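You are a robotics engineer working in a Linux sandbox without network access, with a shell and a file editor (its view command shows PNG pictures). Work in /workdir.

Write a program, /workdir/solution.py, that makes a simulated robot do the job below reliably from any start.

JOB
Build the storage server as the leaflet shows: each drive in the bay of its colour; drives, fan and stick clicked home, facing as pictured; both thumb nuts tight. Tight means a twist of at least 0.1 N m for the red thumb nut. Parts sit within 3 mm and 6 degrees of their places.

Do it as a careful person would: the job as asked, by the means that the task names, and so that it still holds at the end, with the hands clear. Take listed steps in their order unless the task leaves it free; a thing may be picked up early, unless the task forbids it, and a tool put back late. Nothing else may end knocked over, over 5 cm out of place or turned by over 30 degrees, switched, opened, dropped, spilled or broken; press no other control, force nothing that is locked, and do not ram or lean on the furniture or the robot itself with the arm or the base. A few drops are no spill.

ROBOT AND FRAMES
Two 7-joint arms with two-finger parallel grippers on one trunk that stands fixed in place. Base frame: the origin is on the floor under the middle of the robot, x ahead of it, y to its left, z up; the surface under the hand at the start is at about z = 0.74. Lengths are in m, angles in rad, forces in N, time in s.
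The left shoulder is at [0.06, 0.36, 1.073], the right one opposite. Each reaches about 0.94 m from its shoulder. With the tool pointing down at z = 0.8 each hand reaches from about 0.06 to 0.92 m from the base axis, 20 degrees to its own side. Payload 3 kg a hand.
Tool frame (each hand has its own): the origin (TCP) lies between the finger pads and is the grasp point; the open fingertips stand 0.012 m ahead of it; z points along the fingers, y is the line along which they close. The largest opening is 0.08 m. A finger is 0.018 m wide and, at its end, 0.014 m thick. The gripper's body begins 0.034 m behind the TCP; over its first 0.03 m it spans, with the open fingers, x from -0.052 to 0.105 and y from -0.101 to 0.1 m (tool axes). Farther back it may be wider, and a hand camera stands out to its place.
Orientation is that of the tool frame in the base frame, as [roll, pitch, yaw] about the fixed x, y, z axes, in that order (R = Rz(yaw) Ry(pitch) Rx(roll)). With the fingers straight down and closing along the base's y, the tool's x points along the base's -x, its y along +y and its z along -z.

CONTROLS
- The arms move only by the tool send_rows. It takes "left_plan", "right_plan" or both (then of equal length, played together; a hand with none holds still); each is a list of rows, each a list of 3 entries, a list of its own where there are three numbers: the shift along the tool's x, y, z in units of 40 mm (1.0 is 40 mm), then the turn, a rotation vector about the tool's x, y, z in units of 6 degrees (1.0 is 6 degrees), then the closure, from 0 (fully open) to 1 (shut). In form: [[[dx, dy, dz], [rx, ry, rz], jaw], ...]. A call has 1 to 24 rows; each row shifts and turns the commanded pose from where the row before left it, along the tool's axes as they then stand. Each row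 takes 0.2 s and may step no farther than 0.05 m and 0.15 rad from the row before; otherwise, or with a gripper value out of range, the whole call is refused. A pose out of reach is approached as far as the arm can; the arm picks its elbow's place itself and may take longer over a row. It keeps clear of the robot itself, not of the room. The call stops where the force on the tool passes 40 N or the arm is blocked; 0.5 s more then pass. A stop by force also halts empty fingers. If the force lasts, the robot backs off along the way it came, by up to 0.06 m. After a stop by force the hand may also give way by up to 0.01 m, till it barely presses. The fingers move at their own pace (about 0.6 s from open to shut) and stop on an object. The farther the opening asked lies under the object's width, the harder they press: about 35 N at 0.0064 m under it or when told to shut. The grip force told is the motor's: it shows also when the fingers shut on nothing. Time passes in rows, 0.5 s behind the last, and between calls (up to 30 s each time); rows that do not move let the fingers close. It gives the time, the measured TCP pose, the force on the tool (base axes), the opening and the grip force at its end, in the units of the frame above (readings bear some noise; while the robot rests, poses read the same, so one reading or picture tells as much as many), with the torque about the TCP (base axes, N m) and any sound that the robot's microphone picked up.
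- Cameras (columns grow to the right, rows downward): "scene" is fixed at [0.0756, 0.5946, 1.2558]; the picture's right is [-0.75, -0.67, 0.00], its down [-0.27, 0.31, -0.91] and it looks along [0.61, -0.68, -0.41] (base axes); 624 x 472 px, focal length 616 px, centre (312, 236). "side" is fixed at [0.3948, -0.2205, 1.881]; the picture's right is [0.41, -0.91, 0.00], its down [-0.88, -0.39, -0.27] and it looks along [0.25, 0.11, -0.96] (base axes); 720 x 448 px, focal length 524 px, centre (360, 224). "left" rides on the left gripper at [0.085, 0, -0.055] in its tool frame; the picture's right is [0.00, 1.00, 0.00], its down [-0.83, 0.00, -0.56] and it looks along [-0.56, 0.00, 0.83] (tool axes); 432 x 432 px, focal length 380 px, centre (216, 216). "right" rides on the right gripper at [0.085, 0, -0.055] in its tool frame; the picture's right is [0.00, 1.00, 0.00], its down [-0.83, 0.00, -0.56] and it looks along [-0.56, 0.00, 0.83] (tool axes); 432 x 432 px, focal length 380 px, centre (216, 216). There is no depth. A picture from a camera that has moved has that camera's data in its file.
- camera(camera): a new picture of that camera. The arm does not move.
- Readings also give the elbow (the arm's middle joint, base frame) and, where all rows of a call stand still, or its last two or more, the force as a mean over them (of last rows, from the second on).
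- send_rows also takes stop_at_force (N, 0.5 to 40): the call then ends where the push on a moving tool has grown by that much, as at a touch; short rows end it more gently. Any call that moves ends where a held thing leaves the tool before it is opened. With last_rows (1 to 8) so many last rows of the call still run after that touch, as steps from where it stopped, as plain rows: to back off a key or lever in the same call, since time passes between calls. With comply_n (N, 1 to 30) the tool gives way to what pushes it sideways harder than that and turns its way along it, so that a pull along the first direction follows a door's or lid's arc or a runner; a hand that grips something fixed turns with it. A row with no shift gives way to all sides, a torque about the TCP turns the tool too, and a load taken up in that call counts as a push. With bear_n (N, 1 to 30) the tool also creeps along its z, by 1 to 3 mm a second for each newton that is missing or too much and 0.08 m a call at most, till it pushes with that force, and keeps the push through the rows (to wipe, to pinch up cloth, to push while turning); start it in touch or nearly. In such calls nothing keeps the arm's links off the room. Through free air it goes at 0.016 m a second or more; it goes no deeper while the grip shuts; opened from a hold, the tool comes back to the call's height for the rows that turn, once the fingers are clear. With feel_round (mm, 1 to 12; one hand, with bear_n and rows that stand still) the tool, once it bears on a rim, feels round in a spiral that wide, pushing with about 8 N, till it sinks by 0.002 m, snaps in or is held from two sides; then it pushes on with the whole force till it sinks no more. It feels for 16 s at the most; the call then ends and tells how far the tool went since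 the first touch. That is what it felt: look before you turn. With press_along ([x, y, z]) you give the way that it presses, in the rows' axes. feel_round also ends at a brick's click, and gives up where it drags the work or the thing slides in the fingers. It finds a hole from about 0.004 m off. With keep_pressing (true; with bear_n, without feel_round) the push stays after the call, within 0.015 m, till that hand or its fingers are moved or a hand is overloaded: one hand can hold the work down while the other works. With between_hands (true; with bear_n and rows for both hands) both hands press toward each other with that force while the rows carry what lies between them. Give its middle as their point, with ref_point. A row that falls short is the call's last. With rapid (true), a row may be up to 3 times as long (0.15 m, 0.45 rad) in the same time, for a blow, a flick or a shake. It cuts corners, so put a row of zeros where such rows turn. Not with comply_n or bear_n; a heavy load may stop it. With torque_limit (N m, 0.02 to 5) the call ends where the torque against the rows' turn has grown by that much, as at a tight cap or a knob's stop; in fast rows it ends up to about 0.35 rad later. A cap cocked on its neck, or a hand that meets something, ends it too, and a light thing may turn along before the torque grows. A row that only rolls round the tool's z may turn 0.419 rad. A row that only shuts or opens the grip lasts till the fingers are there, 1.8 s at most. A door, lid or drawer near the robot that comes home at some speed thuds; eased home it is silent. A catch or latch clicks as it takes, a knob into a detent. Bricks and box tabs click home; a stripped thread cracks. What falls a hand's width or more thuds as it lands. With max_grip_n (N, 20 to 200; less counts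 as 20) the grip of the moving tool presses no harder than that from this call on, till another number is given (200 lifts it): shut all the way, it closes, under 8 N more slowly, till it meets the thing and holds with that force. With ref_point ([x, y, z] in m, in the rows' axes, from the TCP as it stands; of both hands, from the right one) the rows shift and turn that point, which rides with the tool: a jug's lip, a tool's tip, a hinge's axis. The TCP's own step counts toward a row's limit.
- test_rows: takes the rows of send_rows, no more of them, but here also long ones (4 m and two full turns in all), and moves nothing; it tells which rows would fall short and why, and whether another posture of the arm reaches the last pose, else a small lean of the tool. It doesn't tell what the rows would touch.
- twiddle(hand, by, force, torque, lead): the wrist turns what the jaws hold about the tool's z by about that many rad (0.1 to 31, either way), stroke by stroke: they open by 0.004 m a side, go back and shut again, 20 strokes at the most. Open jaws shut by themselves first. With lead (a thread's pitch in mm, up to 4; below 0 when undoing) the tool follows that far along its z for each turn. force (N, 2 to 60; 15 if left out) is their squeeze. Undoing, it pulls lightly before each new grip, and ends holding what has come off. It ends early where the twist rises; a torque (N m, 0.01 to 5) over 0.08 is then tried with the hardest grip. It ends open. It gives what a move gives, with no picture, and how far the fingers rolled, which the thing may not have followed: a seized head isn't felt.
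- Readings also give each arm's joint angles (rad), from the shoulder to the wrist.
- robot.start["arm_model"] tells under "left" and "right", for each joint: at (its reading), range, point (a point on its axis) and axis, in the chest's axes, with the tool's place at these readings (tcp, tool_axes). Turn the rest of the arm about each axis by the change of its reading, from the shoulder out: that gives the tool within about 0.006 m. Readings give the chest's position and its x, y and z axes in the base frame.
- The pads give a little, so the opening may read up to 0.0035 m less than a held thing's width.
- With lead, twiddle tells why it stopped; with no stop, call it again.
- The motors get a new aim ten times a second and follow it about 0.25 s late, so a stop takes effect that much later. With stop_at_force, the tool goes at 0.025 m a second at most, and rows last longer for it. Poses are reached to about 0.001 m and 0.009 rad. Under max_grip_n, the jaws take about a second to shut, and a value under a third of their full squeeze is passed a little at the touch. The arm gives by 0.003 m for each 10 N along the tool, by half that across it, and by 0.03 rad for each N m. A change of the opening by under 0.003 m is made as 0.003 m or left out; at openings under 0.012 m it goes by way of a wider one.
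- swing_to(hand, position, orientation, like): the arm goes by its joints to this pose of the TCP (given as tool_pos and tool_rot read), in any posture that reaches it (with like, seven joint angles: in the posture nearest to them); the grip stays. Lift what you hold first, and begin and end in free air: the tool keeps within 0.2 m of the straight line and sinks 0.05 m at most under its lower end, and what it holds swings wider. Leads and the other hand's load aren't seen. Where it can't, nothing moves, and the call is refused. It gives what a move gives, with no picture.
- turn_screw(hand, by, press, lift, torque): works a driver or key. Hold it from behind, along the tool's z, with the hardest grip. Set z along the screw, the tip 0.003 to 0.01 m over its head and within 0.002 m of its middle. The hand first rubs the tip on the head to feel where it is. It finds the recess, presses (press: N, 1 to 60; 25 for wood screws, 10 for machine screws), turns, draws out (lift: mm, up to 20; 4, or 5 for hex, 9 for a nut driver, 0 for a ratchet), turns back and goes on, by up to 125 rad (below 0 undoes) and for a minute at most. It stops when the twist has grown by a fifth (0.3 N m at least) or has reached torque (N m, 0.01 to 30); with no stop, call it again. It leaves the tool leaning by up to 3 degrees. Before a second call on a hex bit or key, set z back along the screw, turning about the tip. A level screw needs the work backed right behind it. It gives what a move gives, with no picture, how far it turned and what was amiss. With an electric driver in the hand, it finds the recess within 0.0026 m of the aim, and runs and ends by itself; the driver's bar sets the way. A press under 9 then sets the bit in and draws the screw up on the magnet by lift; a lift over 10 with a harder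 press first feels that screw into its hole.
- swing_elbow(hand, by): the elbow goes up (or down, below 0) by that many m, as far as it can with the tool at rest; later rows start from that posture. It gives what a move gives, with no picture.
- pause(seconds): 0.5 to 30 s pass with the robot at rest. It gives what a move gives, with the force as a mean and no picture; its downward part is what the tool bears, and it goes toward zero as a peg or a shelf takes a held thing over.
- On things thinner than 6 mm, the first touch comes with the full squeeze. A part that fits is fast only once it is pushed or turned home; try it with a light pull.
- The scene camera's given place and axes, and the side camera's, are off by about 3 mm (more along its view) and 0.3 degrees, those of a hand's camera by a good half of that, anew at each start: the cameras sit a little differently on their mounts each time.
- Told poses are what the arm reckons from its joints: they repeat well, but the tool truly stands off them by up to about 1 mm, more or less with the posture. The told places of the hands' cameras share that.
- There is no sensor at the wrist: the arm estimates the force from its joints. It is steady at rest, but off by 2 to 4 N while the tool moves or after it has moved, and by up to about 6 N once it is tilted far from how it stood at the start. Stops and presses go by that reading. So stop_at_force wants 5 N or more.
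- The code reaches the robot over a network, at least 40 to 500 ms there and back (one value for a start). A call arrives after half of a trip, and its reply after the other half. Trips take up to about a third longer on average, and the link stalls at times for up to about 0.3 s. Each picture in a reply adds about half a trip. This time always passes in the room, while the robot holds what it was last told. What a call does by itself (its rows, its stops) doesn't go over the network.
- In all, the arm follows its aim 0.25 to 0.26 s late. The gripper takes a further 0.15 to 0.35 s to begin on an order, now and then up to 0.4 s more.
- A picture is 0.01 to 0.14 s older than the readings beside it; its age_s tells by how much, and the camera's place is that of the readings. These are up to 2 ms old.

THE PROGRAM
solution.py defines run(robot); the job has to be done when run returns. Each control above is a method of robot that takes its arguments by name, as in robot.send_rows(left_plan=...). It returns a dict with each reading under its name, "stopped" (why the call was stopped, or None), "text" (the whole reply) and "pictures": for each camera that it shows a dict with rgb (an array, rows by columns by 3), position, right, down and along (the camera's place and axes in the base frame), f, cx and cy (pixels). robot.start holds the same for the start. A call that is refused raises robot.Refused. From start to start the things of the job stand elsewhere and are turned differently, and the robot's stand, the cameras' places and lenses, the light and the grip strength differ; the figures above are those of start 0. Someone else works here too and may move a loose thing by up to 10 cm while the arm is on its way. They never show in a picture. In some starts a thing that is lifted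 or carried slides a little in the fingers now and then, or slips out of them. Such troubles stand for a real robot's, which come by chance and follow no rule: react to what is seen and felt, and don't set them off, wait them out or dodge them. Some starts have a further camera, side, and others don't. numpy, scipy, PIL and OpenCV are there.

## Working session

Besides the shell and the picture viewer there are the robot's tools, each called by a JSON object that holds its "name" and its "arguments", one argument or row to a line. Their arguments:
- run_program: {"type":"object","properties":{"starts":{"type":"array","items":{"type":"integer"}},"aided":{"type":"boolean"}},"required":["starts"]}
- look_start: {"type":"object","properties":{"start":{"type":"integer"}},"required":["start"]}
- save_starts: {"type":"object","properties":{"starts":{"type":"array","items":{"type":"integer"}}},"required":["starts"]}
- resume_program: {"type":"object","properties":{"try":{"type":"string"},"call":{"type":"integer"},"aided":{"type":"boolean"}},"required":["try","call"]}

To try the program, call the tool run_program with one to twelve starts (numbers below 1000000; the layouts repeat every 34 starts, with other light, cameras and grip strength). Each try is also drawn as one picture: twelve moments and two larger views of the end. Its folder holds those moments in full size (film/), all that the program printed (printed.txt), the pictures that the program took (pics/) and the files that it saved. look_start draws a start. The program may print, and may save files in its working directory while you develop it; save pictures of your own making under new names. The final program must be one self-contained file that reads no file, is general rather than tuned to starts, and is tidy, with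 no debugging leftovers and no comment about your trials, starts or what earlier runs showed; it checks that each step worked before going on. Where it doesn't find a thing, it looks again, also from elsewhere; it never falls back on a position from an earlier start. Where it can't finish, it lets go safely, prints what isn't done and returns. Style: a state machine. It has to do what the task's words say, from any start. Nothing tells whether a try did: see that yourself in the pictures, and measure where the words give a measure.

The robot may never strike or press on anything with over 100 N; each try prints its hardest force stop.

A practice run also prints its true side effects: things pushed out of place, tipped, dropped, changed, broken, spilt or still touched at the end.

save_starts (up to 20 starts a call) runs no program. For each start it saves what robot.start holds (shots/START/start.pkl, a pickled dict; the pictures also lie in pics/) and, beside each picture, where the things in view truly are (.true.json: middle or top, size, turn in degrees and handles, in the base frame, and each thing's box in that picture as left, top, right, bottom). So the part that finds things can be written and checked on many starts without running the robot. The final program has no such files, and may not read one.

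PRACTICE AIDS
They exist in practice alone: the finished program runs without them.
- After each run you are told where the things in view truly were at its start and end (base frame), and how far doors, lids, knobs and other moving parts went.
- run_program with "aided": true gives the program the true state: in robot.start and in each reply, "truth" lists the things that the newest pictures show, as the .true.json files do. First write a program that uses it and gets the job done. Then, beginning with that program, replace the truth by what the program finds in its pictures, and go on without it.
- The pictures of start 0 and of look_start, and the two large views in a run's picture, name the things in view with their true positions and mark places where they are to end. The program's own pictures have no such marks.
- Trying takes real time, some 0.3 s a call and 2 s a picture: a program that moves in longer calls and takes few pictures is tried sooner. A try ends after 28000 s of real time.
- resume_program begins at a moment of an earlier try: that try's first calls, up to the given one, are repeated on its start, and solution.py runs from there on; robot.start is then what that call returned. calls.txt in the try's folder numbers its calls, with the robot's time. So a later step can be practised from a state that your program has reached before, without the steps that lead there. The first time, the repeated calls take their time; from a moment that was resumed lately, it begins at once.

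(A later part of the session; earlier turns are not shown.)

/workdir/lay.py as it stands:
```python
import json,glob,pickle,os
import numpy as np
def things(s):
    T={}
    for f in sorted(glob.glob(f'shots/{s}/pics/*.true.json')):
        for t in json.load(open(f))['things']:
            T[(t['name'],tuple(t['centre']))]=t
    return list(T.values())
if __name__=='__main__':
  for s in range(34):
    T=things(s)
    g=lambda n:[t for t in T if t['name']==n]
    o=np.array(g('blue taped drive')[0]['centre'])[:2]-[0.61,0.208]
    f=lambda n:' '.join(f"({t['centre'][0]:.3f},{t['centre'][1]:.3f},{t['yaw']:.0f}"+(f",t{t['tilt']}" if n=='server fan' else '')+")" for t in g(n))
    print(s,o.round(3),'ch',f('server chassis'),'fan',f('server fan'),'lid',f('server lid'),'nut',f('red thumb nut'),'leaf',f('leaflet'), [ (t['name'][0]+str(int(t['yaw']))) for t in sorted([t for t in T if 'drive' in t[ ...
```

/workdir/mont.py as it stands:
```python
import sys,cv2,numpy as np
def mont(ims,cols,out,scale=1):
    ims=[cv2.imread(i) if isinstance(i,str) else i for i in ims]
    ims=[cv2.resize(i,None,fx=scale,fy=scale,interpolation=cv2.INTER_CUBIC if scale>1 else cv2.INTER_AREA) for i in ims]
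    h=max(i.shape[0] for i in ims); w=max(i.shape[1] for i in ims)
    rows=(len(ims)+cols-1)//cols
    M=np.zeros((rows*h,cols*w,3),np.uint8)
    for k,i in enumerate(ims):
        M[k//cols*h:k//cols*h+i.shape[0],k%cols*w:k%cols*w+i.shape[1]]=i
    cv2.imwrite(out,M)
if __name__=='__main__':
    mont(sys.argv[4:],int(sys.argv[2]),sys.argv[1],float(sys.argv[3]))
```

```bash
cd /workdir && cat src/g_job.py
```

```text
# ---------------------------------------------------------------- the job

class State(enum.Enum):
    SURVEY, CHOOSE, SLIDE, DRAG, PICK, HAND_OVER, PLACE, PRESS, TAMP, SCREW, CHECK, RECOVER, FINISH, DONE = range(14)


class Step:
    """A place in the chassis, the things that may go there, and how they are made fast."""

    def __init__(self, things, position, fastening=None, any_way=False, short=0.0, mouth=0.0):
        self.things, self.seat, self.fastening, self.any_way = things, shift(*np.multiply(position, MM)), fastening, any_way
        self.short, self.mouth = short, mouth
        self.done, self.misses = False, 0

    def fits(self, grip):
        """A nut is screwed on with the hand along its axis."""
        return self.fastening is not State.SCREW or grip.pose[2, 2] < -np.cos(4 * DEG)


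def leaflet_steps(world):
    lid_top = POST_TOP + LID_THICKNESS
    return [*(Step([drive], (x, 0, DECK), State.PRESS) for drive, x in zip(world.drives, BAYS.values())),
            Step([world.fan], (FAN_X, 0, DECK), State.PRESS, short=12 * MM),
            Step([world.filter], (FILTER_X, 0, DECK), State.TAMP, mouth=18 * MM),
            *(Step(world.panels, (0, y, DECK), State.TAMP, mouth=16 * MM) for y in (GROOVE_Y, -GROOVE_Y)),
            Step([world.lid], (0, 0, POST_TOP), any_way=True),
            *(Step(world.nuts, (x, 0, lid_top), State.SCREW, any_way=True) for x in (POST_X, -POST_X)),
            Step([world.stick], (*PORT, DECK), State.PRESS)]


def station(x, y, lean, yaw=0):
    """The tool's pose from which its camera looks down on the bench."""
    return shift(x, y, BENCH_Z + 0.56) @ turn(z=yaw * DEG) @ turn(y=-lean * DEG) @ frame(rotation=[[0, -1, 0], [-1, 0, 0], [0, 0, -1]]) @ inverse(CAMERA)


STATIONS = [[station(0.57, 0.3, 10), station(0.57, 0.04, 10), station(0.57, -0.2, 10), station(0.6, -0.42, 10, -15)],
            [station(0.78, -0.48, 0, -15), station(0.78, -0.25, 0), station(0.78, 0.0, 0), station(0.78, 0.27, 0)]]
NUT_TORQUE, NUT_PITCH, NUT_TRAVEL = 0.2, 0.8, 5 * MM
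PATIENCE = 60


def moved(before, after):
    distance, angle = apart(before, after)
    return distance > 12 * MM or angle > 12 * DEG


class Build:
    """The state machine. Each state's method does its part and returns the next state."""

    def __init__(self, robot):
        self.link = Link(robot)
        self.world = World(self.link)
        self.planner = Planner(self.world)
        self.steps = leaflet_steps(self.world)
        self.step = self.thing = self.carry = self.path = self.haul = self.origin = self.arm = None
        self.aligned = False
        self.keep_out = Boxes()
        self.effort = 0

    def run(self):
        state = State.SURVEY
        while state is not State.DONE:
            self.effort += 1
            if self.effort > 2 * PATIENCE:
                state = State.FINISH
            try:
                state = getattr(self, state.name.lower())()
            except Trouble as trouble:
                print(f"{state.name}: {trouble}")
                self.effort += 5
                state = State.RECOVER

    # ------------------------------------------------------------ moves

    def travel(self, arm, goal):
        if sum(apart(arm.pose, goal)) > 5 * MM:
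            stopped = arm.follow(self.planner.route(arm, goal))
            if stopped or moved(arm.pose, goal):
                raise Trouble(f"the {arm.side} hand did not arrive: {stopped}")

    def park(self, arm):
        goal = shift(0.45, -0.5 * arm.chain.sign, BENCH_Z + 0.38) @ DOWN
        if moved(arm.pose, goal):
            self.travel(arm, goal)

    def rise(self, arm):
        """Lifts the hand straight up over the things, gently at first."""
        self.arm, top = arm, above(arm.pose, self.planner.riding(arm))
        if top[2, 3] > arm.pose[2, 3] + 5 * MM:
            clear = raised(arm.pose, min(0.04, top[2, 3] - arm.pose[2, 3]))
            stopped = arm.follow(arm.chain.between(arm.pose, clear, 0.006) + arm.chain.between(clear, top, 0.02))
            if stopped:
                raise Trouble(f"the {arm.side} hand could not rise: {stopped}")

    def descend(self, arm, goal, force=8, step=0.012):
        """Goes over the goal and down to it, stopping at a touch. Returns the height that is left."""
        over = raised(goal, arm.pose[2, 3] - goal[2, 3])
        arm.follow(arm.chain.between(arm.pose, over, 0.012) + [over] + arm.chain.between(over, goal, step), stop_at_force=force)
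        self.feel_load(arm)
        return arm.pose[2, 3] - goal[2, 3]

    def come_down(self, arm, goal, force=8):
        if self.descend(arm, goal, force) > 3 * MM:
            raise Trouble(f"the {arm.side} hand met something on its way down")

    def feel_load(self, arm):
        load = self.world.load(arm)
        if load and arm.empty:
            raise Trouble(f"the {load.name} slipped out")

    def reach_for(self, thing, arm, grip):
        """Brings the open hand down round the thing and shuts it. Returns False if the thing had moved."""
        world, planned = self.world, thing.pose
        self.park(world.other(arm))
        obstacles = world.solids(thing, world.bench, world.rack)
        openings = [min(grip.width + spare * MM, FULL_OPENING) for spare in (20, 12)]
        arm.opening = next((opening for opening in openings if opening > grip.release and not grip.roll
                            and arm.hand(opening).at(planned @ grip.approach).gap(obstacles) > 4 * MM), grip.release)
        self.travel(arm, above(planned @ grip.approach, arm.hand()))
        for lift in (0.04, 0.0):
            view = world.picture(arm)
            if view.frames(view.project((thing.pose @ grip.pose)[:3, 3])[0], 30):
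                if not world.locate(thing, [view]) or moved(planned, thing.pose):
                    self.rise(arm)
                    return False
            if grip.snug and not lift:
                self.straddle(thing, arm, thing.pose @ grip.pose)
            else:
                self.come_down(arm, raised(thing.pose @ grip.approach, lift), 10)
        self.take(thing, arm, grip)
        return True

    def straddle(self, thing, arm, tool):
        """Gets the jaws round a thing as wide as their opening. One finger goes down first and shoves it into line."""
        up, across = max(np.r_[thing.pose[:3, :3].T, -thing.pose[:3, :3].T], key=lambda axis: axis[2]), tool[:3, 1]
        tip = min(place(tool, [(x, FULL_OPENING / 2, FINGERTIP) for x in (-9 * MM, 9 * MM)]), key=lambda point: point @ up)
        depth = ((thing.solid.corners() - tip) @ up).max()

        def pose(out, under, roll):
            return shift(*tip + out * MM * across + (depth - under * MM) * up) @ turn(*roll * DEG * np.cross(up, across)) @ shift(*-tip) @ tool

        self.come_down(arm, pose(3, 5.5, 8), 10)
        goal = pose(-3.3, depth / MM, 0)
        arm.creep([pose(-1.5, 5.5, 8), pose(-3, 3.5, 0), goal], 25)
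        if arm.pose[2, 3] > goal[2, 3] + depth - 3 * MM:
            raise Trouble(f"the jaws did not get round the {thing.name}")

    def tuck(self, thing, goal, step):
        """Lowers a long thing into its slot. The far corner goes in first and finds the slot's end, then the rest swings down."""
        arm, tool, mouth = thing.carrier, inverse(thing.local), step.mouth
        half = thing.shape.solid.half[0] * [1, 1, 0]
        corner = -np.sign(tool[:3, 3]) * half * (half == half.max())
        along, across = unit(corner), unit(np.cross(UP, corner))
        tilt = 6 * MM / half.max()

        def pose(inside, height, tilt, aside=0):
            return goal @ shift(*corner + (aside * across - inside * along) * MM + height * UP) @ turn(*tilt * across) @ shift(*-corner) @ tool

        slack = 1.5 * (step.misses % 3)
        sway, beyond = 0.012 * half.max() / MM + slack / 3, 0.03 * half.max() / MM + slack
        path = [pose(4 + slack, mouth + under * MM, tilt, side * sway) for under, side in ((3, 0), (0, 0), (-1.5, 1), (-3, -1), (-5, 1), (-9, 0))]
        arm.creep(path + [pose(-beyond, mouth - 9 * MM, tilt), pose(-beyond, mouth - 10 * MM, 0)], 20)

    def take(self, thing, arm, grip):
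        arm.set_opening(max(grip.width - 8 * MM, 0))
        if not -min(4 * MM, 0.6 * grip.width) < arm.gap - grip.width < 2.5 * MM + 0.012 * abs(grip.roll):
            arm.set_opening(min(max(arm.gap, grip.width) + 10 * MM, FULL_OPENING))
            raise Trouble(f"the {arm.side} hand missed the {thing.name}")
        arm.width = grip.width
        miss = (inverse(arm.pose) @ thing.pose @ grip.approach)[:3, 3] * [1, 0, 1]
        thing.carrier = arm
        thing.local = thing.gripped = shift(*miss) @ inverse(grip.pose)

    def let_go(self, arm, carrier=None):
        thing = self.world.load(arm)
        thing.put(thing.pose, carrier)
        arm.set_opening(loose(arm.width))

    def push(self, arm, goal):
        """Presses down to the goal and beyond, ever more firmly, until it snaps home."""
        for force, step in ((34, 1 * MM), (40, 2 * MM)):
            if not self.link.clicked:
                self.descend(arm, raised(goal, -16 * MM), force, step)

    # ------------------------------------------------------------ states

    def survey(self):
        """Looks over the bench, and again from other places while something is missing."""
        world, views = self.world, []
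        for stations in STATIONS:
            for pose in stations:
                arm = world.arms[int(pose[1, 3] < -0.1)]
                self.park(world.other(arm))
                arm.opening = 0.05 if arm.camera_offset is None else FULL_OPENING
                self.travel(arm, pose)
                views.append(world.picture(arm))
            missing = [thing.name for thing in world.things if thing.lost and not world.locate(thing, views)]
            if not missing:
                return State.CHOOSE
        raise Trouble(f"not found: {', '.join(missing)}")

    def choose(self):
        """Decides what is to be moved next."""
        world, planner = self.world, self.planner
        if any(map(world.load, world.arms)):
            return self.plan(self.thing, self.step if self.effort <= PATIENCE else None)
        if self.effort > PATIENCE:
            return State.FINISH
        if any(thing.lost for thing in world.things):
            return State.SURVEY
        distance, angle = apart(world.chassis.pose, planner.stand())
        self.aligned |= distance < 15 * MM and angle < 5 * DEG
        if not self.aligned:
            self.path, blockers, swept = planner.slide_path()
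            self.keep_out = Boxes.joined([SERVER.at(planner.stand()), swept])
            return self.plan(blockers[0], None) if blockers else State.SLIDE
        self.keep_out = SERVER.at(world.chassis.pose)
        for nut in () if world.lid.carrier else planner.stranded(self.keep_out):
            with contextlib.suppress(Trouble):
                return self.plan(nut, None)
        step = next((step for step in self.steps if not step.done), None)
        if step is None:
            return State.FINISH
        seat = world.chassis.pose @ step.seat
        return self.plan(min((thing for thing in step.things if thing.carrier is None), key=lambda thing: apart(thing.pose, seat)[0]), step)

    def plan(self, thing, step):
        """Plans how the thing gets to the step's seat or, with no step, out of the way. Returns the state that begins it."""
        planner, arm = self.planner, thing.carrier
        self.thing, self.step = thing, step
        goals = [self.origin] if self.effort > PATIENCE else []
        if step:
            goals = [raised(self.world.chassis.pose @ step.seat @ spin, step.short) for spin in thing.alike[:None if step.any_way else 1]]

        def carry(starts):
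            return planner.carry(thing, starts, goals, step and step.fits, self.keep_out)

        self.carry = carry([Hold(0.0, arm, Grip(inverse(thing.local), arm.width))] if arm else planner.grasps(thing))
        if self.carry:
            return State.PICK if not arm else State.HAND_OVER if self.carry.second else State.PLACE
        if arm:
            raise Trouble(f"no way to move the {thing.name}")
        self.haul = planner.haul(thing, carry)
        return State.DRAG

    def drag(self):
        """Slides a thing that can't be gripped where it lies to a better place, under the shut fingertips."""
        (_, arm, grip), way = self.haul
        self.over_top(self.thing, arm, grip, 6 * MM)
        self.descend(arm, raised(arm.pose, -0.014), 6, 1.5 * MM)
        pressing = raised(arm.pose, -3 * MM)
        arm.follow([pressing, *arm.chain.between(pressing, shift(*way) @ pressing, 5 * MM)], stop_at_force=25)
        self.rise(arm)
        self.world.locate(self.thing, [self.world.picture(arm)])
        return State.CHOOSE

    def slide(self):
        """Slides the chassis toward its stand, holding it by a bay."""
        chassis = self.world.chassis
        (_, arm, grip), poses = self.planner.slide_hold(self.path)
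        if self.reach_for(chassis, arm, grip):
            steps = [inverse(a @ grip.pose) @ b @ grip.pose for a, b in zip(poses, poses[1:])]
            stopped = arm.follow(list(itertools.accumulate(steps, np.matmul, initial=arm.pose)))
            self.let_go(arm)
            self.rise(arm)
            self.world.locate(chassis, [self.world.picture(arm)])
            if stopped:
                raise Trouble(f"the chassis stuck: {stopped}")
        return State.CHOOSE

    def pick(self):
        _, arm, grip = self.carry.first
        if not self.reach_for(self.thing, arm, grip):
            return State.CHOOSE
        self.origin = self.thing.pose
        self.rise(arm)
        self.feel_load(arm)
        return State.HAND_OVER if self.carry.second else State.PLACE

    def hand_over(self):
        world, thing = self.world, self.thing
        giver, (_, taker, grip) = thing.carrier, self.carry.second
        self.travel(giver, self.carry.meeting @ inverse(thing.local))
        world.gauge(thing, [world.picture(giver)])
        taker.opening = min(grip.width + 12 * MM, FULL_OPENING)
        self.travel(taker, thing.pose @ grip.pose @ shift(z=-0.06))
        view = world.picture(taker)
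        seen, _ = fit(thing.shape, thing.pose, [view], Boxes(), thing.shape.middle(thing.pose), [2 * MM] * 3 + [1 * DEG] * 3)
        if taker.follow(taker.chain.between(taker.pose, seen @ grip.pose @ shift(z=-0.04), 0.012)
                        + [seen @ grip.pose @ shift(z=z) for z in np.linspace(-0.04, 0, 5)], stop_at_force=8):
            raise Trouble("the hands met at the handover")
        thing.put(seen, giver)
        self.take(thing, taker, grip)
        giver.set_opening(loose(giver.width))
        giver.follow([giver.pose @ shift(z=-back) for back in np.r_[np.arange(0.003, 0.025, 0.003), 0.04, 0.06, 0.08]])
        self.feel_load(taker)
        world.gauge(thing, [world.picture(taker)])
        self.park(giver)
        return State.CHOOSE

    def place(self):
        """Carries the thing over its goal, measures both, and lowers it in."""
        world, thing, step = self.world, self.thing, self.carry.final and self.step
        arm, chassis = thing.carrier, world.chassis
        seat = inverse(chassis.pose) @ self.carry.goal
        goal = self.carry.goal
        planned = goal @ inverse(thing.local)
        entry = self.planner.entry(thing, goal)
        self.link.clicked = False
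        self.park(world.other(arm))
        self.travel(arm, above(planned, self.planner.riding(arm)))
        for near in (False, True):
            views = [world.picture(arm)]
            world.gauge(thing, views)
            if step and thing is not world.lid:
                world.refine(chassis, views)
                goal = chassis.pose @ seat
            tool = goal @ inverse(thing.local)
            if moved(planned, tool):
                self.rise(arm)
                return State.CHOOSE
            if not near:
                self.come_down(arm, raised(tool, entry))
        if step and step.mouth:
            self.tuck(thing, goal, step)
        left = self.descend(arm, raised(tool, -3 * MM), 9, 2 * MM) - 3 * MM
        if not step:
            self.let_go(arm)
            self.rise(arm)
            world.locate(thing, [world.picture(arm)])
            return State.CHOOSE
        allowed = {State.PRESS: entry - 9 * MM, State.TAMP: step.mouth - 6 * MM, State.SCREW: NUT_TRAVEL + 1.6 * MM}.get(step.fastening, 3 * MM)
        if left > allowed and not step.mouth:
            arm.send([np.eye(4)] * 2, bear_n=8, feel_round=5, press_along=(-UP @ arm.pose[:3, :3]).tolist())
            self.feel_load(arm)
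            left = arm.pose[2, 3] - tool[2, 3]
        if left > allowed:
            step.misses += 1
            raise Trouble(f"the {thing.name} did not go in")
        if step.fastening is State.SCREW:
            return State.SCREW
        if step.fastening is State.PRESS and not step.short:
            self.push(arm, tool)
        self.let_go(arm, chassis)
        self.rise(arm)
        thing.put(raised(goal, -step.short), chassis)
        return step.fastening if step.fastening and not self.link.clicked else State.CHECK

    def over_top(self, thing, arm, grip, height):
        """Brings the shut fingertips this high over the thing's top."""
        self.park(self.world.other(arm))
        arm.opening = 0.0
        self.travel(arm, above(thing.pose @ grip.pose, arm.hand()))
        self.descend(arm, raised(thing.pose @ grip.pose, height))

    def over_seated(self, thing):
        """Gets ready to press on a thing in the chassis. Returns the arm and its pose in touch with the seated thing."""
        holds = self.planner.holds(thing, raised(thing.pose, 2 * MM), self.planner.every_hold(thing.presses))
        if not holds:
            raise Trouble(f"no way to press the {thing.name}")
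        _, arm, grip = holds[0]
        self.over_top(thing, arm, grip, self.step.short + 6 * MM)
        return arm, thing.pose @ grip.pose

    def press(self):
        """Presses the thing home with the shut fingertips."""
        arm, goal = self.over_seated(self.thing)
        self.push(arm, goal)
        self.rise(arm)
        if not self.link.clicked:
            raise Trouble(f"the {self.thing.name} did not click home")
        return State.CHECK

    def tamp(self):
        """Presses lightly on the thing's top and feels that it is where it should be."""
        arm, goal = self.over_seated(self.thing)
        left = self.descend(arm, raised(goal, -6 * MM), 14, 1.5 * MM) - 6 * MM
        self.rise(arm)
        if abs(left) > 2.5 * MM:
            raise Trouble(f"the {self.thing.name} does not sit in its place")
        return State.CHECK

    def screw(self):
        """Runs the nut down its stud until the twist rises."""
        thing, arm = self.thing, self.thing.carrier
        thing.put(self.world.chassis.pose @ self.step.seat, self.world.chassis)
        arm.exact, arm.opening = None, 0.03
        for _ in range(6):
            why = self.link.call("twiddle", hand=arm.side, by=20, force=15, torque=NUT_TORQUE, lead=NUT_PITCH)["text"].partition("stopped:")[2]
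            if why:
                break
        self.rise(arm)
        if "torque asked" not in why:
            raise Trouble(f"the {thing.name} did not come tight")
        return State.CHECK

    def check(self):
        """Looks that the thing is in its place before the step counts as done."""
        world, thing = self.world, self.thing
        world.picture(self.arm)
        self.step.done, self.effort = True, 0
        return State.CHOOSE

    def recover(self):
        """Frees the hands. A thing that fell or did not sit right counts as loose again."""
        world = self.world
        if self.step and not self.step.done and self.thing.carrier is world.chassis:
            self.thing.put(self.thing.pose)
        for arm in world.arms:
            load = world.load(arm)
            if load and (arm.empty or load is world.chassis):
                self.let_go(arm)
                load.lost = True
            self.rise(arm)
        return State.CHOOSE

    def finish(self):
        """Sets down whatever is still held, clears the hands and tells what is left undone."""
        for arm in self.world.arms:
            with contextlib.suppress(Trouble):
                if self.world.load(arm):
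                    self.descend(arm, raised(arm.pose, BENCH_Z - lowest(self.planner.riding(arm).at(arm.pose))))
                    self.let_go(arm)
                self.rise(arm)
                self.park(arm)
        undone = [step.things[0].name for step in self.steps if not step.done]
        print(f"Not done: {', '.join(undone)}" if undone else "The server is built.")
        return State.DONE


def run(robot):
    Build(robot).run()
```

```bash
cd /workdir && cat src/z_dev.py mk.py ed.py L.sh lg.sh tr.py held.py ov.py rs.py tplan.py tp.sh h2.py; ls; df -h . | tail -1
```

```text
# ================================================================ development hooks (not part of the final program)
import pickle, time, re, traceback
np.set_printoptions(precision=1, suppress=True, linewidth=200)
_log = None
_B = None
_n = [0]; _n0 = [0]; _t0 = time.time()
def log(*a):
    _log.write(' '.join(map(str, a)) + '\n'); _log.flush()
def _p(T):
    return f"({T[0,3]*1000:.1f},{T[1,3]*1000:.1f},{(T[2,3]-BENCH_Z)*1000:.1f} h{heading(T)/DEG:.1f} l{np.arccos(np.clip(abs(T[2,2]),0,1))/DEG:.1f})"
def _d(A, B):
    s = untwist(inverse(A) @ B); return f"{s[:3]*1000}{s[3:]/DEG}"
_call = Link.call
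def _c(self, control, **k):
    if _n[0] - _n0[0] > CAP or time.time() - _t0 > 7000: raise RuntimeError('development cap')
    r = _call(self, control, **k); _n[0] += 1
    side = k.get('hand') or k.get('camera') or ('left' if 'left_plan' in k else 'right')
    extra = ' | '.join(l for l in r['text'].split('\n') if l.strip() and 'mean force' not in l and 'stops so far' not in l and not re.match(r'(t|left_\w+|right_\w+|\w+ angles|chest \w+|truth|\w+ joints allow.*?):', l))
    if control != 'camera':
        opt = {a: b for a, b in k.items() if 'plan' not in a and a != 'hand'}
        n = len(k.get(side + '_plan', ()))
        P = np.array(r[side + '_tool_pos']) * 1000 - [0, 0, 740]
        log(f"   #{_n[0]} t{r['t']:.0f} {side[0]} {control if control!='send_rows' else n} {opt or ''} p{P} F{np.array(r[side+'_force'])} gap{r[side+'_finger_gap']*1000:.1f}/{r[side+'_finger_force']:.0f}", extra[:400])
    else:
        self.pic = r['pictures'][side]
    if 'truth' in r: self.truth = r['truth']
    return r
Link.call = _c
_pic = World.picture
def _picture(self, arm):
    v = _pic(self, arm); v.n = _n[0]
    pickle.dump(dict(pic=self.link.pic, camera=v.camera, blockers=(v.blockers.centre, v.blockers.axes, v.blockers.half), tool=arm.pose, side=arm.side, gap=arm.gap,
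                     things=[(t.name, t.pose, t.lost) for t in self.things], truth=getattr(self.link, 'truth', None)), open(f'v{_n[0]:03d}.pkl', 'wb'))
    log(f"   #{_n[0]} picture {arm.side}")
    return v
World.picture = _picture
_bf = best_fit
def best_fit(shape, guesses, *a, **k):
    p, m = _bf(shape, guesses, *a, **k); _marks.append(round(m, 2)); return p, m
_marks = []
def _wrap(name):
    f = getattr(World, name)
    def g(self, thing, views, *a, **k):
        before = thing.pose; _marks.clear(); t = time.time(); r = f(self, thing, views, *a, **k)
        log(f"      {name} {thing.name} {r if isinstance(r,bool) else round(r,2)} {_marks or ''} {_p(thing.pose)} d{_d(before, thing.pose) if apart(before,thing.pose)[0]<0.3 else ''} {time.time()-t:.1f}s")
        return r
    setattr(World, name, g)
for _name in ('locate', 'refine', 'gauge'): _wrap(_name)
def _state(s):
    f = getattr(Build, s)
    def g(self):
        log(f"{s.upper()} {self.thing.name if self.thing and s not in ('choose','survey','slide') else ''}"); t = time.time()
        if STOP and STOP(self, s): return State.DONE
        if s == 'choose':
            pickle.dump(dict(things=[(t.local, t.lost, None if t.carrier is None else getattr(t.carrier, 'side', 'chassis')) for t in self.world.things],
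                             done=[x.done for x in self.steps], aligned=self.aligned, arms=[(a.camera_offset, a.opening, a.width) for a in self.world.arms],
                             model=self.link.readings['arm_model'], readings={k: v for k, v in self.link.readings.items() if k not in ('pictures','truth')}, thing=self.thing and self.world.things.index(self.thing)), open(f's{_n[0]:03d}.pkl', 'wb'))
        try: r = f(self)
        except Trouble as e:
            log('TROUBLE', e); raise
        if s == 'choose' and r in (State.PICK, State.PLACE, State.HAND_OVER):
            c = self.carry
            log(f"   plan {self.thing.name} {'seat' if c.final else 'relay'} {c.first.arm.side} cost{c.first.cost:.2f} tool{_p(self.thing.pose@c.first.grip.pose)} goal{c.goal is not None and _p(c.goal)}", f"via {_p(c.meeting)} tool{_p(c.meeting@c.second.grip.pose)}" if c.second else '', f'{time.time()-t:.1f}s')
        return r
    setattr(Build, s, g)
for _s in State:
    if hasattr(Build, _s.name.lower()): _state(_s.name.lower())
def run(robot):
    global _log, _B
    _log = open('log.txt', 'w'); t = time.time()
    saved = pickle.loads(RESUME) if RESUME else None
    if saved and 'arm_model' not in robot.start: robot.start['arm_model'] = saved['model']
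    _B = b = Build(robot)
    if saved:
        _n0[0] = _n[0] = saved['n']; w = b.world
        for th, (local, lost, car) in zip(w.things, saved['things']):
            th.gripped, th.local, th.lost, th.carrier = local, local, lost, {None: None, 'chassis': w.chassis, 'left': w.arms[0], 'right': w.arms[1]}[car]
        for x, d in zip(b.steps, saved['done']): x.done = d
        for a, (o, op, wd) in zip(w.arms, saved['arms']): a.camera_offset, a.opening, a.width = o, op, wd
        b.aligned = saved['aligned']; b.thing = None if saved['thing'] is None else w.things[saved['thing']]
        if saved.get('hook'): exec(saved['hook'])
        _sv = Build.survey
        def once(self):
            Build.survey = _sv; return State.CHOOSE
        Build.survey = once
    try: b.run()
    except Exception:
        log(traceback.format_exc()); print(traceback.format_exc()[-600:])
    log(f"END done={sum(x.done for x in b.steps)} real {time.time()-t:.0f}s cpu {time.process_time():.0f}s sim {b.link.readings['t']:.0f}s")
"""mk.py [final] [stop=EXPR] [resume=DIR:N] [hook=FILE]"""
import sys,glob,pickle
a=dict(x.split('=',1) if '=' in x else (x,1) for x in sys.argv[1:])
src=''.join(open(f).read() for f in sorted(glob.glob('/workdir/src/[a-y]_*.py')))
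if 'final' not in a:
    src+=open('/workdir/src/z_dev.py').read()
    src+=f"STOP = {'lambda b, s: '+a['stop'] if 'stop' in a else None}\n"
    src+=f"CAP = {a.get('cap',800)}\n"
    r=None
    if 'resume' in a:
        d,n=a['resume'].split(':'); r=pickle.load(open(f'/workdir/runs/{d}/s{int(n):03d}.pkl','rb')); r['n']=int(n)
        if 'hook' in a: r['hook']=open(a['hook']).read()
        r=pickle.dumps(r)
    src+=f"RESUME = {r!r}\n"
compile(src,'s','exec'); open('/workdir/solution.py','w').write(src); print(len(src.split('\n')),'lines')
"""tiny exact-replace helper"""
def ed(name,*pairs):
    import glob
    p=glob.glob(f'/workdir/src/{name}_*.py')[0]; s=open(p).read()
    for a,b in zip(pairs[::2],pairs[1::2]):
        assert s.count(a)==1,(s.count(a),a)
        s=s.replace(a,b)
    open(p,'w').write(s)
def cut(name,start,end,new):
    import glob
    p=glob.glob(f'/workdir/src/{name}_*.py')[0]; s=open(p).read()
    assert s.count(start)==1,(s.count(start),start)
    i=s.index(start); j=s.index(end,i+len(start)) if end else len(s)
    open(p,'w').write(s[:i]+new+s[j:])
#!/bin/bash
# L.sh RUN LINEFROM LINETO [width]
sed -n "$2,$3p" runs/$1*/log.txt | sed "s/{'stop_at_force': \([0-9]*\)}/f\1/; s/stopped in row \([0-9]*\) ([a-z]* hand): the force on the tool ch[a-z]* by/STOP\1/; s/ as much as was asked.*got//; s/; the commanded pose is now the measured one//; s/, 'press_along': \[[^]]*\]//; s/ [0-9.]*s$//; s/|\? \?hardest press of base, trunk or arm so far: [0-9]* N//; s/  */ /g; s/\[ /[/g" | grep -v "picture [lr]" | cut -c1-${4:-170}
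#!/bin/bash
# lg.sh RUN FROM TO  (call numbers)
awk -v a=$2 -v b=${3:-99999} '{ if (match($0,/^   #[0-9]+/)) n=substr($0,5,RLENGTH-4)+0; if (n>=a && n<=b) print }' runs/$1*/log.txt | sed "s/left_mean force.*\]//; s/{'stop_at_force': \([0-9]*\)}/f\1/; s/stopped in row \([0-9]*\) ([a-z]* hand): the force on the tool ch[a-z]* by/STOP\1/; s/|\? \?stops so far: [0-9]*, the hardest at [0-9]* N//; s/ as much as was asked.*got//; s/  */ /g; s/\[ /[/g" | grep -v "picture [lr]" | cut -c1-${4:-170}
"""tr.py RUN FROM TO name: truth at the pictures"""
import sys,glob,pickle,numpy as np
for f in sorted(glob.glob(f'runs/{sys.argv[1]}*/v*.pkl')):
    n=int(f[-7:-4])
    if int(sys.argv[2])<=n<=int(sys.argv[3]):
        d=pickle.load(open(f,'rb'))
        print(n,d['side'][0],(d['tool'][:3,3]*1000-[0,0,740]).round(1),*[f"{t['name'].split()[-1]} {(np.array(t['centre'])*1000-[0,0,740]).round().astype(int)} {t.get('yaw')} {t.get('tilt')}" for t in d['truth'] or [] if any(k in t['name'] for k in sys.argv[4].split(','))])
"""true minus believed position of held things (tool frame), where large"""
from dev import *
import os
tot=0
for d in sorted(glob.glob(f'runs/{sys.argv[1]}_*')):
    out=[]
    L=open(d+'/log.txt').read().split('\n'); held={}
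    for i,l in enumerate(L):
        m=re.match(r'   #(\d+) picture',l)
        if m and i+1<len(L) and 'gauge' in L[i+1]:
            n=int(m.group(1)); name=re.match(r'\s+gauge (.*?) [01]\.',L[i+1]).group(1)
            v=load(f'{d}/v{n:03d}.pkl'); T=v['tool']
            cands=[p for nm,p,lost in v['things'] if nm==name]; p=min(cands,key=lambda p:apart(p,T)[0])
            sh={'fan':fan_shape,'dust filter':filter_shape,'side panel':panel_shape,'lid':lid_shape,'thumb nut':nut_shape,'boot stick':stick_shape}.get(name,lambda:drive_shape('red'))()
            mid=sh.middle(p)[:3,3]
            key=name.split()[-1] if 'drive' not in name else name.split()[0]+' taped'
            tr=[t for t in v['truth'] if key in t['name']]
            if not tr: continue
            c=min((np.array(t['centre']) for t in tr),key=lambda c:np.linalg.norm(c-mid))
            e=(c-mid)@T[:3,:3]*1000; tot+=1
            if np.abs(e).max()>float(sys.argv[2]): out.append(f'#{n} {name} {e.round(0)}')
    print(d[5:],'; '.join(out))
print(tot)
"""ov.py RUN N[,N..] name [scale] : overlay of the believed pose after that picture"""
from dev import *
def getview(run,n):
    d=load(f'runs/{run}/v{int(n):03d}.pkl'); v=View(d['pic'],d['camera'],Boxes(*d['blockers'])); v.rgb=d['pic']['rgb']; v.d=d; return v
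class _R:
    class Refused(Exception): pass
def world(d):
    r=_R(); r.start=load('shots/0/start.pkl'); w=World(Link(r))
    for t,(n,p,l) in zip(w.things,d['things']): t.local,t.lost=p,l
    return w
if __name__=='__main__':
    ims=[]
    for n in sys.argv[2].split(','):
        v=getview(sys.argv[1],n); w=world(v.d)
        names=sys.argv[3].split(',') if len(sys.argv)>3 else []
        items=[(t.shape,t.pose) for t in w.things if not t.lost and any(k in t.name for k in names)]
        ims.append(overlay(v,items,float(sys.argv[4]) if len(sys.argv)>4 else 2))
    mont(ims,min(len(ims),int(sys.argv[5]) if len(sys.argv)>5 else 2),"tmp/a.png")
"""restore a Build offline from sNNN.pkl"""
from dev import *
from ov import getview
class R:
    class Refused(Exception): pass
def restore(run,n,start=0):
    s=load(glob.glob(f'runs/{run}*/s{n:03d}.pkl')[0]); r=R(); r.start=s.get('readings') or load(f'shots/{start}/start.pkl')
    b=Build(r); w=b.world
    for th,(local,lost,car) in zip(w.things,s['things']):
        th.gripped,th.local,th.lost,th.carrier=local,local,lost,{None:None,'chassis':w.chassis,'left':w.arms[0],'right':w.arms[1]}[car]
    for x,d in zip(b.steps,s['done']): x.done=d
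    for a,(o,op,wd) in zip(w.arms,s['arms']): a.camera_offset,a.opening,a.width=o,op,wd
    b.aligned=s['aligned']; b.thing=None if s['thing'] is None else w.things[s['thing']]
    return b
def P(T): return f"({T[0,3]*1000:.1f},{T[1,3]*1000:.1f},{(T[2,3]-BENCH_Z)*1000:.1f} h{heading(T)/DEG:.1f} l{np.arccos(np.clip(abs(T[2,2]),0,1))/DEG:.1f})"
"""offline planner test on true layouts"""
from dev import *
import lay
class R:
    class Refused(Exception): pass
def setup(s):
    r=R(); r.start=load(f'shots/{s}/start.pkl'); b=Build(r); w=b.world; T=lay.things(s)
    g=lambda n:[t for t in T if t['name']==n]
    o=np.array(g('blue taped drive')[0]['centre'])[:2]-[0.61,0.208]
    F=turn(z=FACING); at=lambda x,y,z=0:shift(x+o[0],y+o[1],BENCH_Z+z)@F
    w.bench.put(at(0.511,-0.1)); w.rack.put(at(0.61,0.1845)); w.panel_rack.put(at(0.61,-0.37))
    for p,y in zip(w.panels,PANEL_SLOTS): p.put(w.panel_rack.pose@shift(0,y*MM,PLATE))
    def fromtruth(th,t,rest): th.put(shift(*t['centre'][:2])@turn(z=t['yaw']*DEG)@rest)
    fromtruth(w.chassis,g('server chassis')[0],w.chassis.rests[0]); fromtruth(w.lid,g('server lid')[0],w.lid.rests[0])
    for d,c in zip(w.drives,BAYS): fromtruth(d,g(c+' taped drive')[0],d.rests[0])
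    fromtruth(w.filter,g('dust filter')[0],w.filter.rests[0]); fromtruth(w.stick,g('purple boot stick')[0],w.stick.rests[0])
    for n,t in zip(w.nuts,g('red thumb nut')): fromtruth(n,t,n.rests[0])
    t=g('server fan')[0]; fromtruth(w.fan,t,w.fan.rests[int(t['tilt']<45)]); w.fan.put(raised(w.fan.pose,t['centre'][2]-w.fan.shape.middle(w.fan.pose)[2,3]+0.0005))
    x=max([0.845+o[0]]+[th.solid.corners()[...,0].max()+0.02 for th in (w.chassis,w.fan,*w.nuts) if -0.3<th.pose[1,3]-o[1]<0.2])
    w.leaflet.put(shift(x,-0.04+o[1],BENCH_Z)@F)
    return b
def desc(h,pose):
    t=pose@h.grip.pose
    return f"{h.arm.side[0]}{np.arccos(-t[2,2])/DEG:.0f}{'v' if t[2,0]<-0.1 else ''}{'!%.1f'%h.cost if h.cost>2.5 else ''}"
if __name__=='__main__':
  for s in map(int,sys.argv[1:]):
    b=setup(s); w=b.world; out=f'{s}: '; t0=time.time()
    try:
      for k in range(30):
        st=b.choose()
        if st is State.FINISH: break
        if st is State.SLIDE:
            h,poses=b.planner.slide_hold(b.path); out+=f'slide {desc(h,poses[0])} {len(poses)}/{len(b.path)} |'; w.chassis.put(poses[-1]); continue
        if st is State.DRAG:
            h,way=b.haul; b.thing.put(shift(*way)@b.thing.pose); out+=f'drag {b.thing.name} {desc(h,b.thing.pose)} {way.round(2)}|'; continue
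        c=b.carry; th=b.thing
        if th.carrier is None: out+=f"{th.name.split()[0][:4]} {desc(c.first,th.pose)}"
        if c.second:
            out+=f">{c.second.arm.side[0]}"; th.carrier,th.local=c.second.arm,inverse(c.second.grip.pose); c.second.arm.width=c.second.grip.width; continue
        if th.carrier: out+=f" {desc(c.first,c.goal)}"
        out+=('' if c.final else f" R({c.goal[0,3]:.2f},{c.goal[1,3]:.2f})")+'|'
        th.put(raised(c.goal,-b.step.short if c.final else 0),w.chassis if c.final else None)
        if c.final: b.step.done=True
    except Trouble as e: out+=f' TROUBLE {e}'
    print(out,f'{time.time()-t0:.0f}s',flush=True)
export OMP_NUM_THREADS=1 OPENBLAS_NUM_THREADS=1
python tplan.py $(seq 0 2 33) > tmp/p0.txt 2>&1 & python tplan.py $(seq 1 2 33) > tmp/p1.txt 2>&1; wait; cat tmp/p0.txt tmp/p1.txt | sort -n | sed 's/|blue/|b/;s/|gree/|g/;s/|yell/|y/;s/|red/|r/;s/thum/nut/g;s/TROUBLE/!!/'
def tr(name):
    return [(np.round(np.array(t['centre'])*1000-[0,0,740]).tolist(),t['yaw'],t.get('tilt')) for t in _B.link.truth if name in t['name']]
def haul(b,arm,name,point,tilt,force,move,spin=0,yaw=0):
    w=b.world
    tool=shift(*point)@turn(z=yaw*DEG)@turn(y=-tilt*DEG)@DOWN@turn(z=np.pi)@shift(z=-0.012-0.009*np.tan(tilt*DEG))
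    b.park(w.other(arm)); arm.opening=0.0
    b.travel(arm,above(tool,arm.hand())); w.picture(arm); log('BEFORE',tr(name))
    b.descend(arm,raised(tool,0.006)); b.descend(arm,raised(tool,-0.006),6,0.0015)
    s=arm.pose; g=shift(*move)@shift(*s[:3,3])@turn(z=spin*DEG)@shift(*-s[:3,3])@s
    arm.follow([s,s]+arm.chain.between(s,g,0.005),bear_n=force,press_along=(-UP@s[:3,:3]).tolist())
    b.rise(arm); w.picture(arm); log('AFTER',tilt,force,move,spin,tr(name))
globals().update(tr=tr,haul=haul)
def go(self):
    w=self.world; L,R=w.arms
    c=w.fan.shape.middle(w.fan.pose)[:3,3]
    haul(self,R,'fan',c+[0,0,0.0125],0,8,[-0.03,0,0],25)
    haul(self,R,'fan',c+[-0.03,0,0.0125],22,8,[0,0.03,0],-25)
    haul(self,R,'chassis',place(w.chassis.pose,[0.045,-0.078,0.028]),15,15,[-0.02,0,0])
    haul(self,R,'chassis',place(w.chassis.pose,[0.045,-0.078,0.028])-[0.01,0,0],15,28,[-0.02,0,0])
    haul(self,R,'lid',place(w.lid.pose,[0.075,0,0.003]),15,10,[0,-0.03,0],0)
    return State.DONE
Build.choose=go
L.sh
base.py
dev.py
dev_shape.py
ed.py
ex1.py
ex2.py
ex3.py
ex4.py
ex5.py
ex6.py
ex7.py
h1.py
h2.py
held.py
lay.py
lg.sh
meas.py
mk.py
mont.py
ov.py
pics
pk.py
rs.py
runs
shots
slides.py
solution.py
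src
start0
t1.py
t10.py
t11.py
t12.py
t13.py
t14.py
t15.py
t16.py
t17.py
t18.py
t19.py
t2.py
t20.py
t21.py
t22.py
t23.py
t24.py
t25.py
t26.py
t27.py
t28.py
t29.py
t3.py
t30.py
t31.py
t4.py
t5.py
t6.py
t7.py
t8.py
t9.py
tmp
tp.sh
tplan.py
tr.py
/dev/vda        252G  3.5G   78G   5% /
```

```bash
cd /workdir && ls runs | tail -14; for s in 73 99; do ./L.sh 033_start$s 1 60 | grep -E "locate|SURVEY|TROUBLE" | head -22; echo; done; cat dev.py lay.py | head -80
```

```text
031_start25
032_start25
033_start71
033_start73
033_start83
033_start84
033_start85
033_start88
033_start89
033_start90
033_start91
033_start93
033_start96
033_start99
SURVEY 
 locate bench True [0.0, 0.63] (680.6,-150.5,0.0 h-89.7 l0.1) d
 locate leaflet True [0.0, 0.51] (939.9,-94.2,2.9 h-89.6 l0.0) d
 locate chassis True [0.0, 0.65] (768.2,-110.5,0.2 h-90.3 l0.0) d
 locate lid True [0.0, 0.73] (912.8,-437.3,0.1 h-2.6 l0.0) d
 locate panel rack False [0.0, 0.48] (0.0,0.0,-740.0 h-90.0 l0.0) d[0. 0. 0.][0. 0. 0.]
 locate blue drive True [0.0, 0.61] (662.0,157.7,4.4 h-89.8 l0.7) d
 locate green drive True [0.0, 0.65] (660.3,65.2,4.2 h-90.3 l0.6) d
 locate yellow drive True [0.0, 0.6] (661.2,204.4,4.1 h-89.5 l0.5) d
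 locate red drive True [0.0, 0.62] (661.2,112.1,4.2 h-90.0 l0.6) d
 locate dust filter False [0.0, 0.57, 0.14] (0.0,0.0,-740.0 h-90.0 l0.0) d[0. 0. 0.][0. 0. 0.]
 locate boot stick True [0.0, 0.37] (761.3,203.8,4.2 h-106.9 l2.3) d
 locate rack True [0.0, 0.64] (661.0,135.3,0.0 h-90.3 l0.0) d
 locate side panel False [0.0] (0.0,0.0,-740.0 h-90.0 l0.0) d[0. 0. 0.][0. 0. 0.]
 locate side panel False [0.0] (0.0,0.0,-740.0 h-90.0 l0.0) d[0. 0. 0.][0. 0. 0.]
 locate fan True [0.0, 0.72] (842.0,209.1,16.7 h44.7 l87.3) d
 locate thumb nut True [0.0, 0.85] (620.1,-24.6,0.0 h-90.0 l0.0) d
 locate thumb nut True [0.0, 0.77] (896.4,-119.9,0.0 h-90.0 l0.0) d
 locate panel rack True [0.0, 0.7] (659.7,-420.1,0.1 h-90.1 l0.1) d
 locate dust filter True [0.0, 0.71] (776.9,145.2,4.3 h-89.7 l0.4) d
 locate side panel True (684.1,-420.2,4.3 h-90.1 l0.1) d
 locate side panel True (635.3,-420.1,4.3 h-90.1 l0.2) d

SURVEY 
 locate bench True [0.0, 0.61] (563.6,-21.0,0.0 h-90.0 l0.0) d
 locate leaflet True [0.0, 0.66] (942.4,-103.7,2.1 h-92.2 l0.1) d
 locate chassis True [0.0, 0.68] (746.7,-125.8,-1.5 h-83.3 l0.0) d
 locate lid True [0.0, 0.76] (941.5,-491.3,0.0 h-4.1 l0.0) d
 locate panel rack True [0.0, 0.79] (660.3,-420.4,0.0 h-90.1 l0.0) d
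 locate blue drive True [0.0, 0.62] (659.9,159.1,4.1 h-90.2 l0.3) d
 locate green drive True [0.0, 0.66] (660.1,64.3,4.1 h-90.3 l0.5) d
 locate yellow drive True [0.0, 0.62] (660.2,206.2,4.0 h-89.9 l0.2) d
 locate red drive True [0.0, 0.63] (659.7,113.7,4.2 h-90.1 l0.7) d
 locate dust filter False [0.0, 0.57, 0.11] (0.0,0.0,-740.0 h-90.0 l0.0) d[0. 0. 0.][0. 0. 0.]
 locate boot stick True [0.0, 0.38] (760.7,208.2,4.2 h-93.3 l1.9) d
 locate rack True [0.0, 0.64] (660.7,135.9,0.1 h-90.0 l0.0) d
 locate side panel True (635.9,-420.4,4.1 h-90.1 l0.1) d
 locate side panel True (684.7,-420.4,4.2 h-90.1 l0.1) d
 locate fan True [0.0, 0.74] (653.5,224.7,18.4 h83.2 l85.8) d
 locate thumb nut True [0.0, 0.84] (597.1,-214.5,0.0 h-90.0 l0.0) d
 locate thumb nut True [0.0, 0.8] (876.0,-181.6,0.0 h-90.0 l0.0) d
 locate dust filter True [0.0, 0.7] (775.9,145.6,4.2 h-89.9 l0.8) d
 locate thumb nut True [0.83] (597.7,-216.2,0.0 h-90.0 l0.0) d[1.7 0.6 -0. ][-0. 0. -0.]
 locate thumb nut True [0.86] (597.4,-215.6,0.0 h-90.0 l0.1) d[-0.6 -0.3 0. ][-0.1 0. -0. ]

"""offline helpers"""
import glob,pickle,sys,time,json
_src=''.join(open(f).read() for f in sorted(glob.glob('/workdir/src/[a-y]_*.py')))
exec(compile(_src,'all','exec'))
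np.set_printoptions(precision=2,suppress=True,linewidth=180)
def load(f): return pickle.load(open(f,'rb'))
def toolof(p):
    return frame(p['position'],np.transpose([p['right'],p['down'],p['along']]))@inverse(CAMERA)
def mkview(p,offset=(0,0,0),gap=0.08):
    T=toolof(p)
    v=View(p,T@shift(*offset)@CAMERA,finger_boxes(gap).grown(0.002).at(T)); v.rgb=p['rgb']; v.tool=T
    return v
def overlay(v,items,scale=2,gamma=0.7,others=None):
    im=cv2.resize(np.ascontiguousarray(v.rgb[:,:,::-1]),None,fx=scale,fy=scale,interpolation=cv2.INTER_CUBIC)
    im=(255*(im/255.)**gamma).astype(np.uint8)
    allb=Boxes.joined([s.opaque.at(p) for s,p in items]+([others] if others is not None else []))
    for shape,pose in items:
        e=shape.edges
        P=place(pose,e[:,:3]);T=e[:,3:6]@pose[:3,:3].T;N=e[:,6:9]@pose[:3,:3].T
        te=unit(v.eye-P);N=np.where(e[:,10:]>0,te,N);P=P+e[:,10:]*unit(np.cross(T,te))
        sh=v.shows(P,N,allb)
        a=v.project(P[sh])[0];b=unit(v.project(P[sh]+MM*T[sh])[0]-a)
        for p,t in zip(a,b):
            q=(p+0.5)*scale-0.5
            cv2.line(im,tuple(np.rint((q-2*t)*16).astype(int)),tuple(np.rint((q+2*t)*16).astype(int)),(255,0,255),1,cv2.LINE_AA,4)
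    return im
from mont import mont
def crop(rgb,x0,y0,x1,y1,s=5,gamma=0.6):
    im=cv2.resize(np.ascontiguousarray(rgb[y0:y1,x0:x1,::-1]),None,fx=s,fy=s,interpolation=cv2.INTER_CUBIC); return (255*(im/255.)**gamma).astype(np.uint8)
import re
_m=re.search(r'def edge_evidence.*?\n    return .*?\n',_src,re.S).group(0)
exec(re.sub(r'\n    return .*\n','\n    return locals()\n',_m).replace('def edge_evidence','def evidence_locals'))
def silh(shape,pose,view):
    e=shape.edges; P=place(pose,e[:,:3]); T=e[:,3:6]@pose[:3,:3].T
    return P+e[:,10:]*unit(np.cross(T,unit(view.eye-P)))
def bundle(make,par,free,obs,poses,sig,iters=12,psig=3.0,verbose=True,start=3.0):
    """obs: list of (view,key,arg,others); object pose = poses[key] (about own frame, sig[key]) ; shape=make(par,arg).
    key may be a tuple of keys -> product of poses"""
    par=dict(par); par0=dict(par); keys=list(poses); d={k:np.zeros(6) for k in keys}; n=len(free)+6*len(keys)
    def P(ks,dd):
        T=np.eye(4)
        for k in ks: T=T@poses[k]@twist(dd[k]*sig[k])
        return T
    for it in range(iters):
        s2=max(1.0,start*0.7**it)**2*1.2
        H=np.zeros((n,n)); b=np.zeros(n); tot=0;cnt=0;rms=[]
        cache={}
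        for v,ks,arg,others in obs:
            if arg not in cache: cache[arg]=[make(par,arg)]+[make({**par,f:par[f]+0.01},arg) for f in free]
            sh=cache[arg]; T=P(ks,d)
            L=evidence_locals(sh[0],T,v,others,T,np.zeros(6))
            shown=L['shown']; out=L['outward']
            if not shown.any(): continue
            pl=np.take_along_axis(L['places'],L['best'],1); w=np.take_along_axis(L['weights'],L['best'],1)
            pull=w*np.exp(-pl**2/s2); pull*=pull/(pull.sum(1,keepdims=True)+1e-9)
            W=pull.sum(1); r=(pull*pl).sum(1)/(W+1e-9)
            J=np.zeros((len(W),n)); base=L['pixels']
            for i,s in enumerate(sh[1:]):
                if len(s.edges)==len(sh[0].edges): J[:,i]=((v.project(silh(s,T,v)[shown])[0]-base)*out).sum(1)/0.01
            for k in ks:
                for j in range(6):
                    dd=dict(d); dd[k]=d[k]+0.01*np.eye(6)[j]
                    J[:,len(free)+6*keys.index(k)+j]=((v.project(silh(sh[0],P(ks,dd),v)[shown])[0]-base)*out).sum(1)/0.01
            H+=(J.T*W)@J; b+=J.T@(W*r); tot+=W.sum(); cnt+=len(W); rms.append((W*r*r).sum())
        pr=np.r_[np.full(len(free),1/psig**2),np.ones(6*len(keys))]
        x=np.r_[[par[f]-par0[f] for f in free],np.concatenate([d[k] for k in keys])]
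        H+=np.diag(pr); st=np.linalg.solve(H,b-pr*x)
        for i,f in enumerate(free): par[f]+=st[i]
        for i,k in enumerate(keys): d[k]=d[k]+st[len(free)+6*i:][:6]
    sd=np.sqrt(np.diag(np.linalg.inv(H)))
    if verbose:
        print('share %.3f rms %.2f'%(tot/cnt,np.sqrt(sum(rms)/tot)))
        print('  '.join(f'{f}={par[f]:.2f}±{sd[i]:.2f}' for i,f in enumerate(free)))
    return par,{k:poses[k]@twist(d[k]*sig[k]) for k in keys},{k:d[k]*sig[k] for k in keys}
def calib(ps):
    vs=[]
    for p in ps:
        q=dict(p); q['position']=CAMERA[:3,3]
        for j,n in enumerate(('right','down','along')): q[n]=CAMERA[:3,j]
        vs.append(View(q,CAMERA,Boxes()))
```

```bash
cd /workdir && ls runs/033_start73*/v0[01]*; python ov.py 033_start73 4,6,11,13 none 1.3 2
```

```text
runs/033_start73/v004.pkl
runs/033_start73/v006.pkl
runs/033_start73/v011.pkl
runs/033_start73/v013.pkl
runs/033_start73/v015.pkl
runs/033_start73/v017.pkl
```

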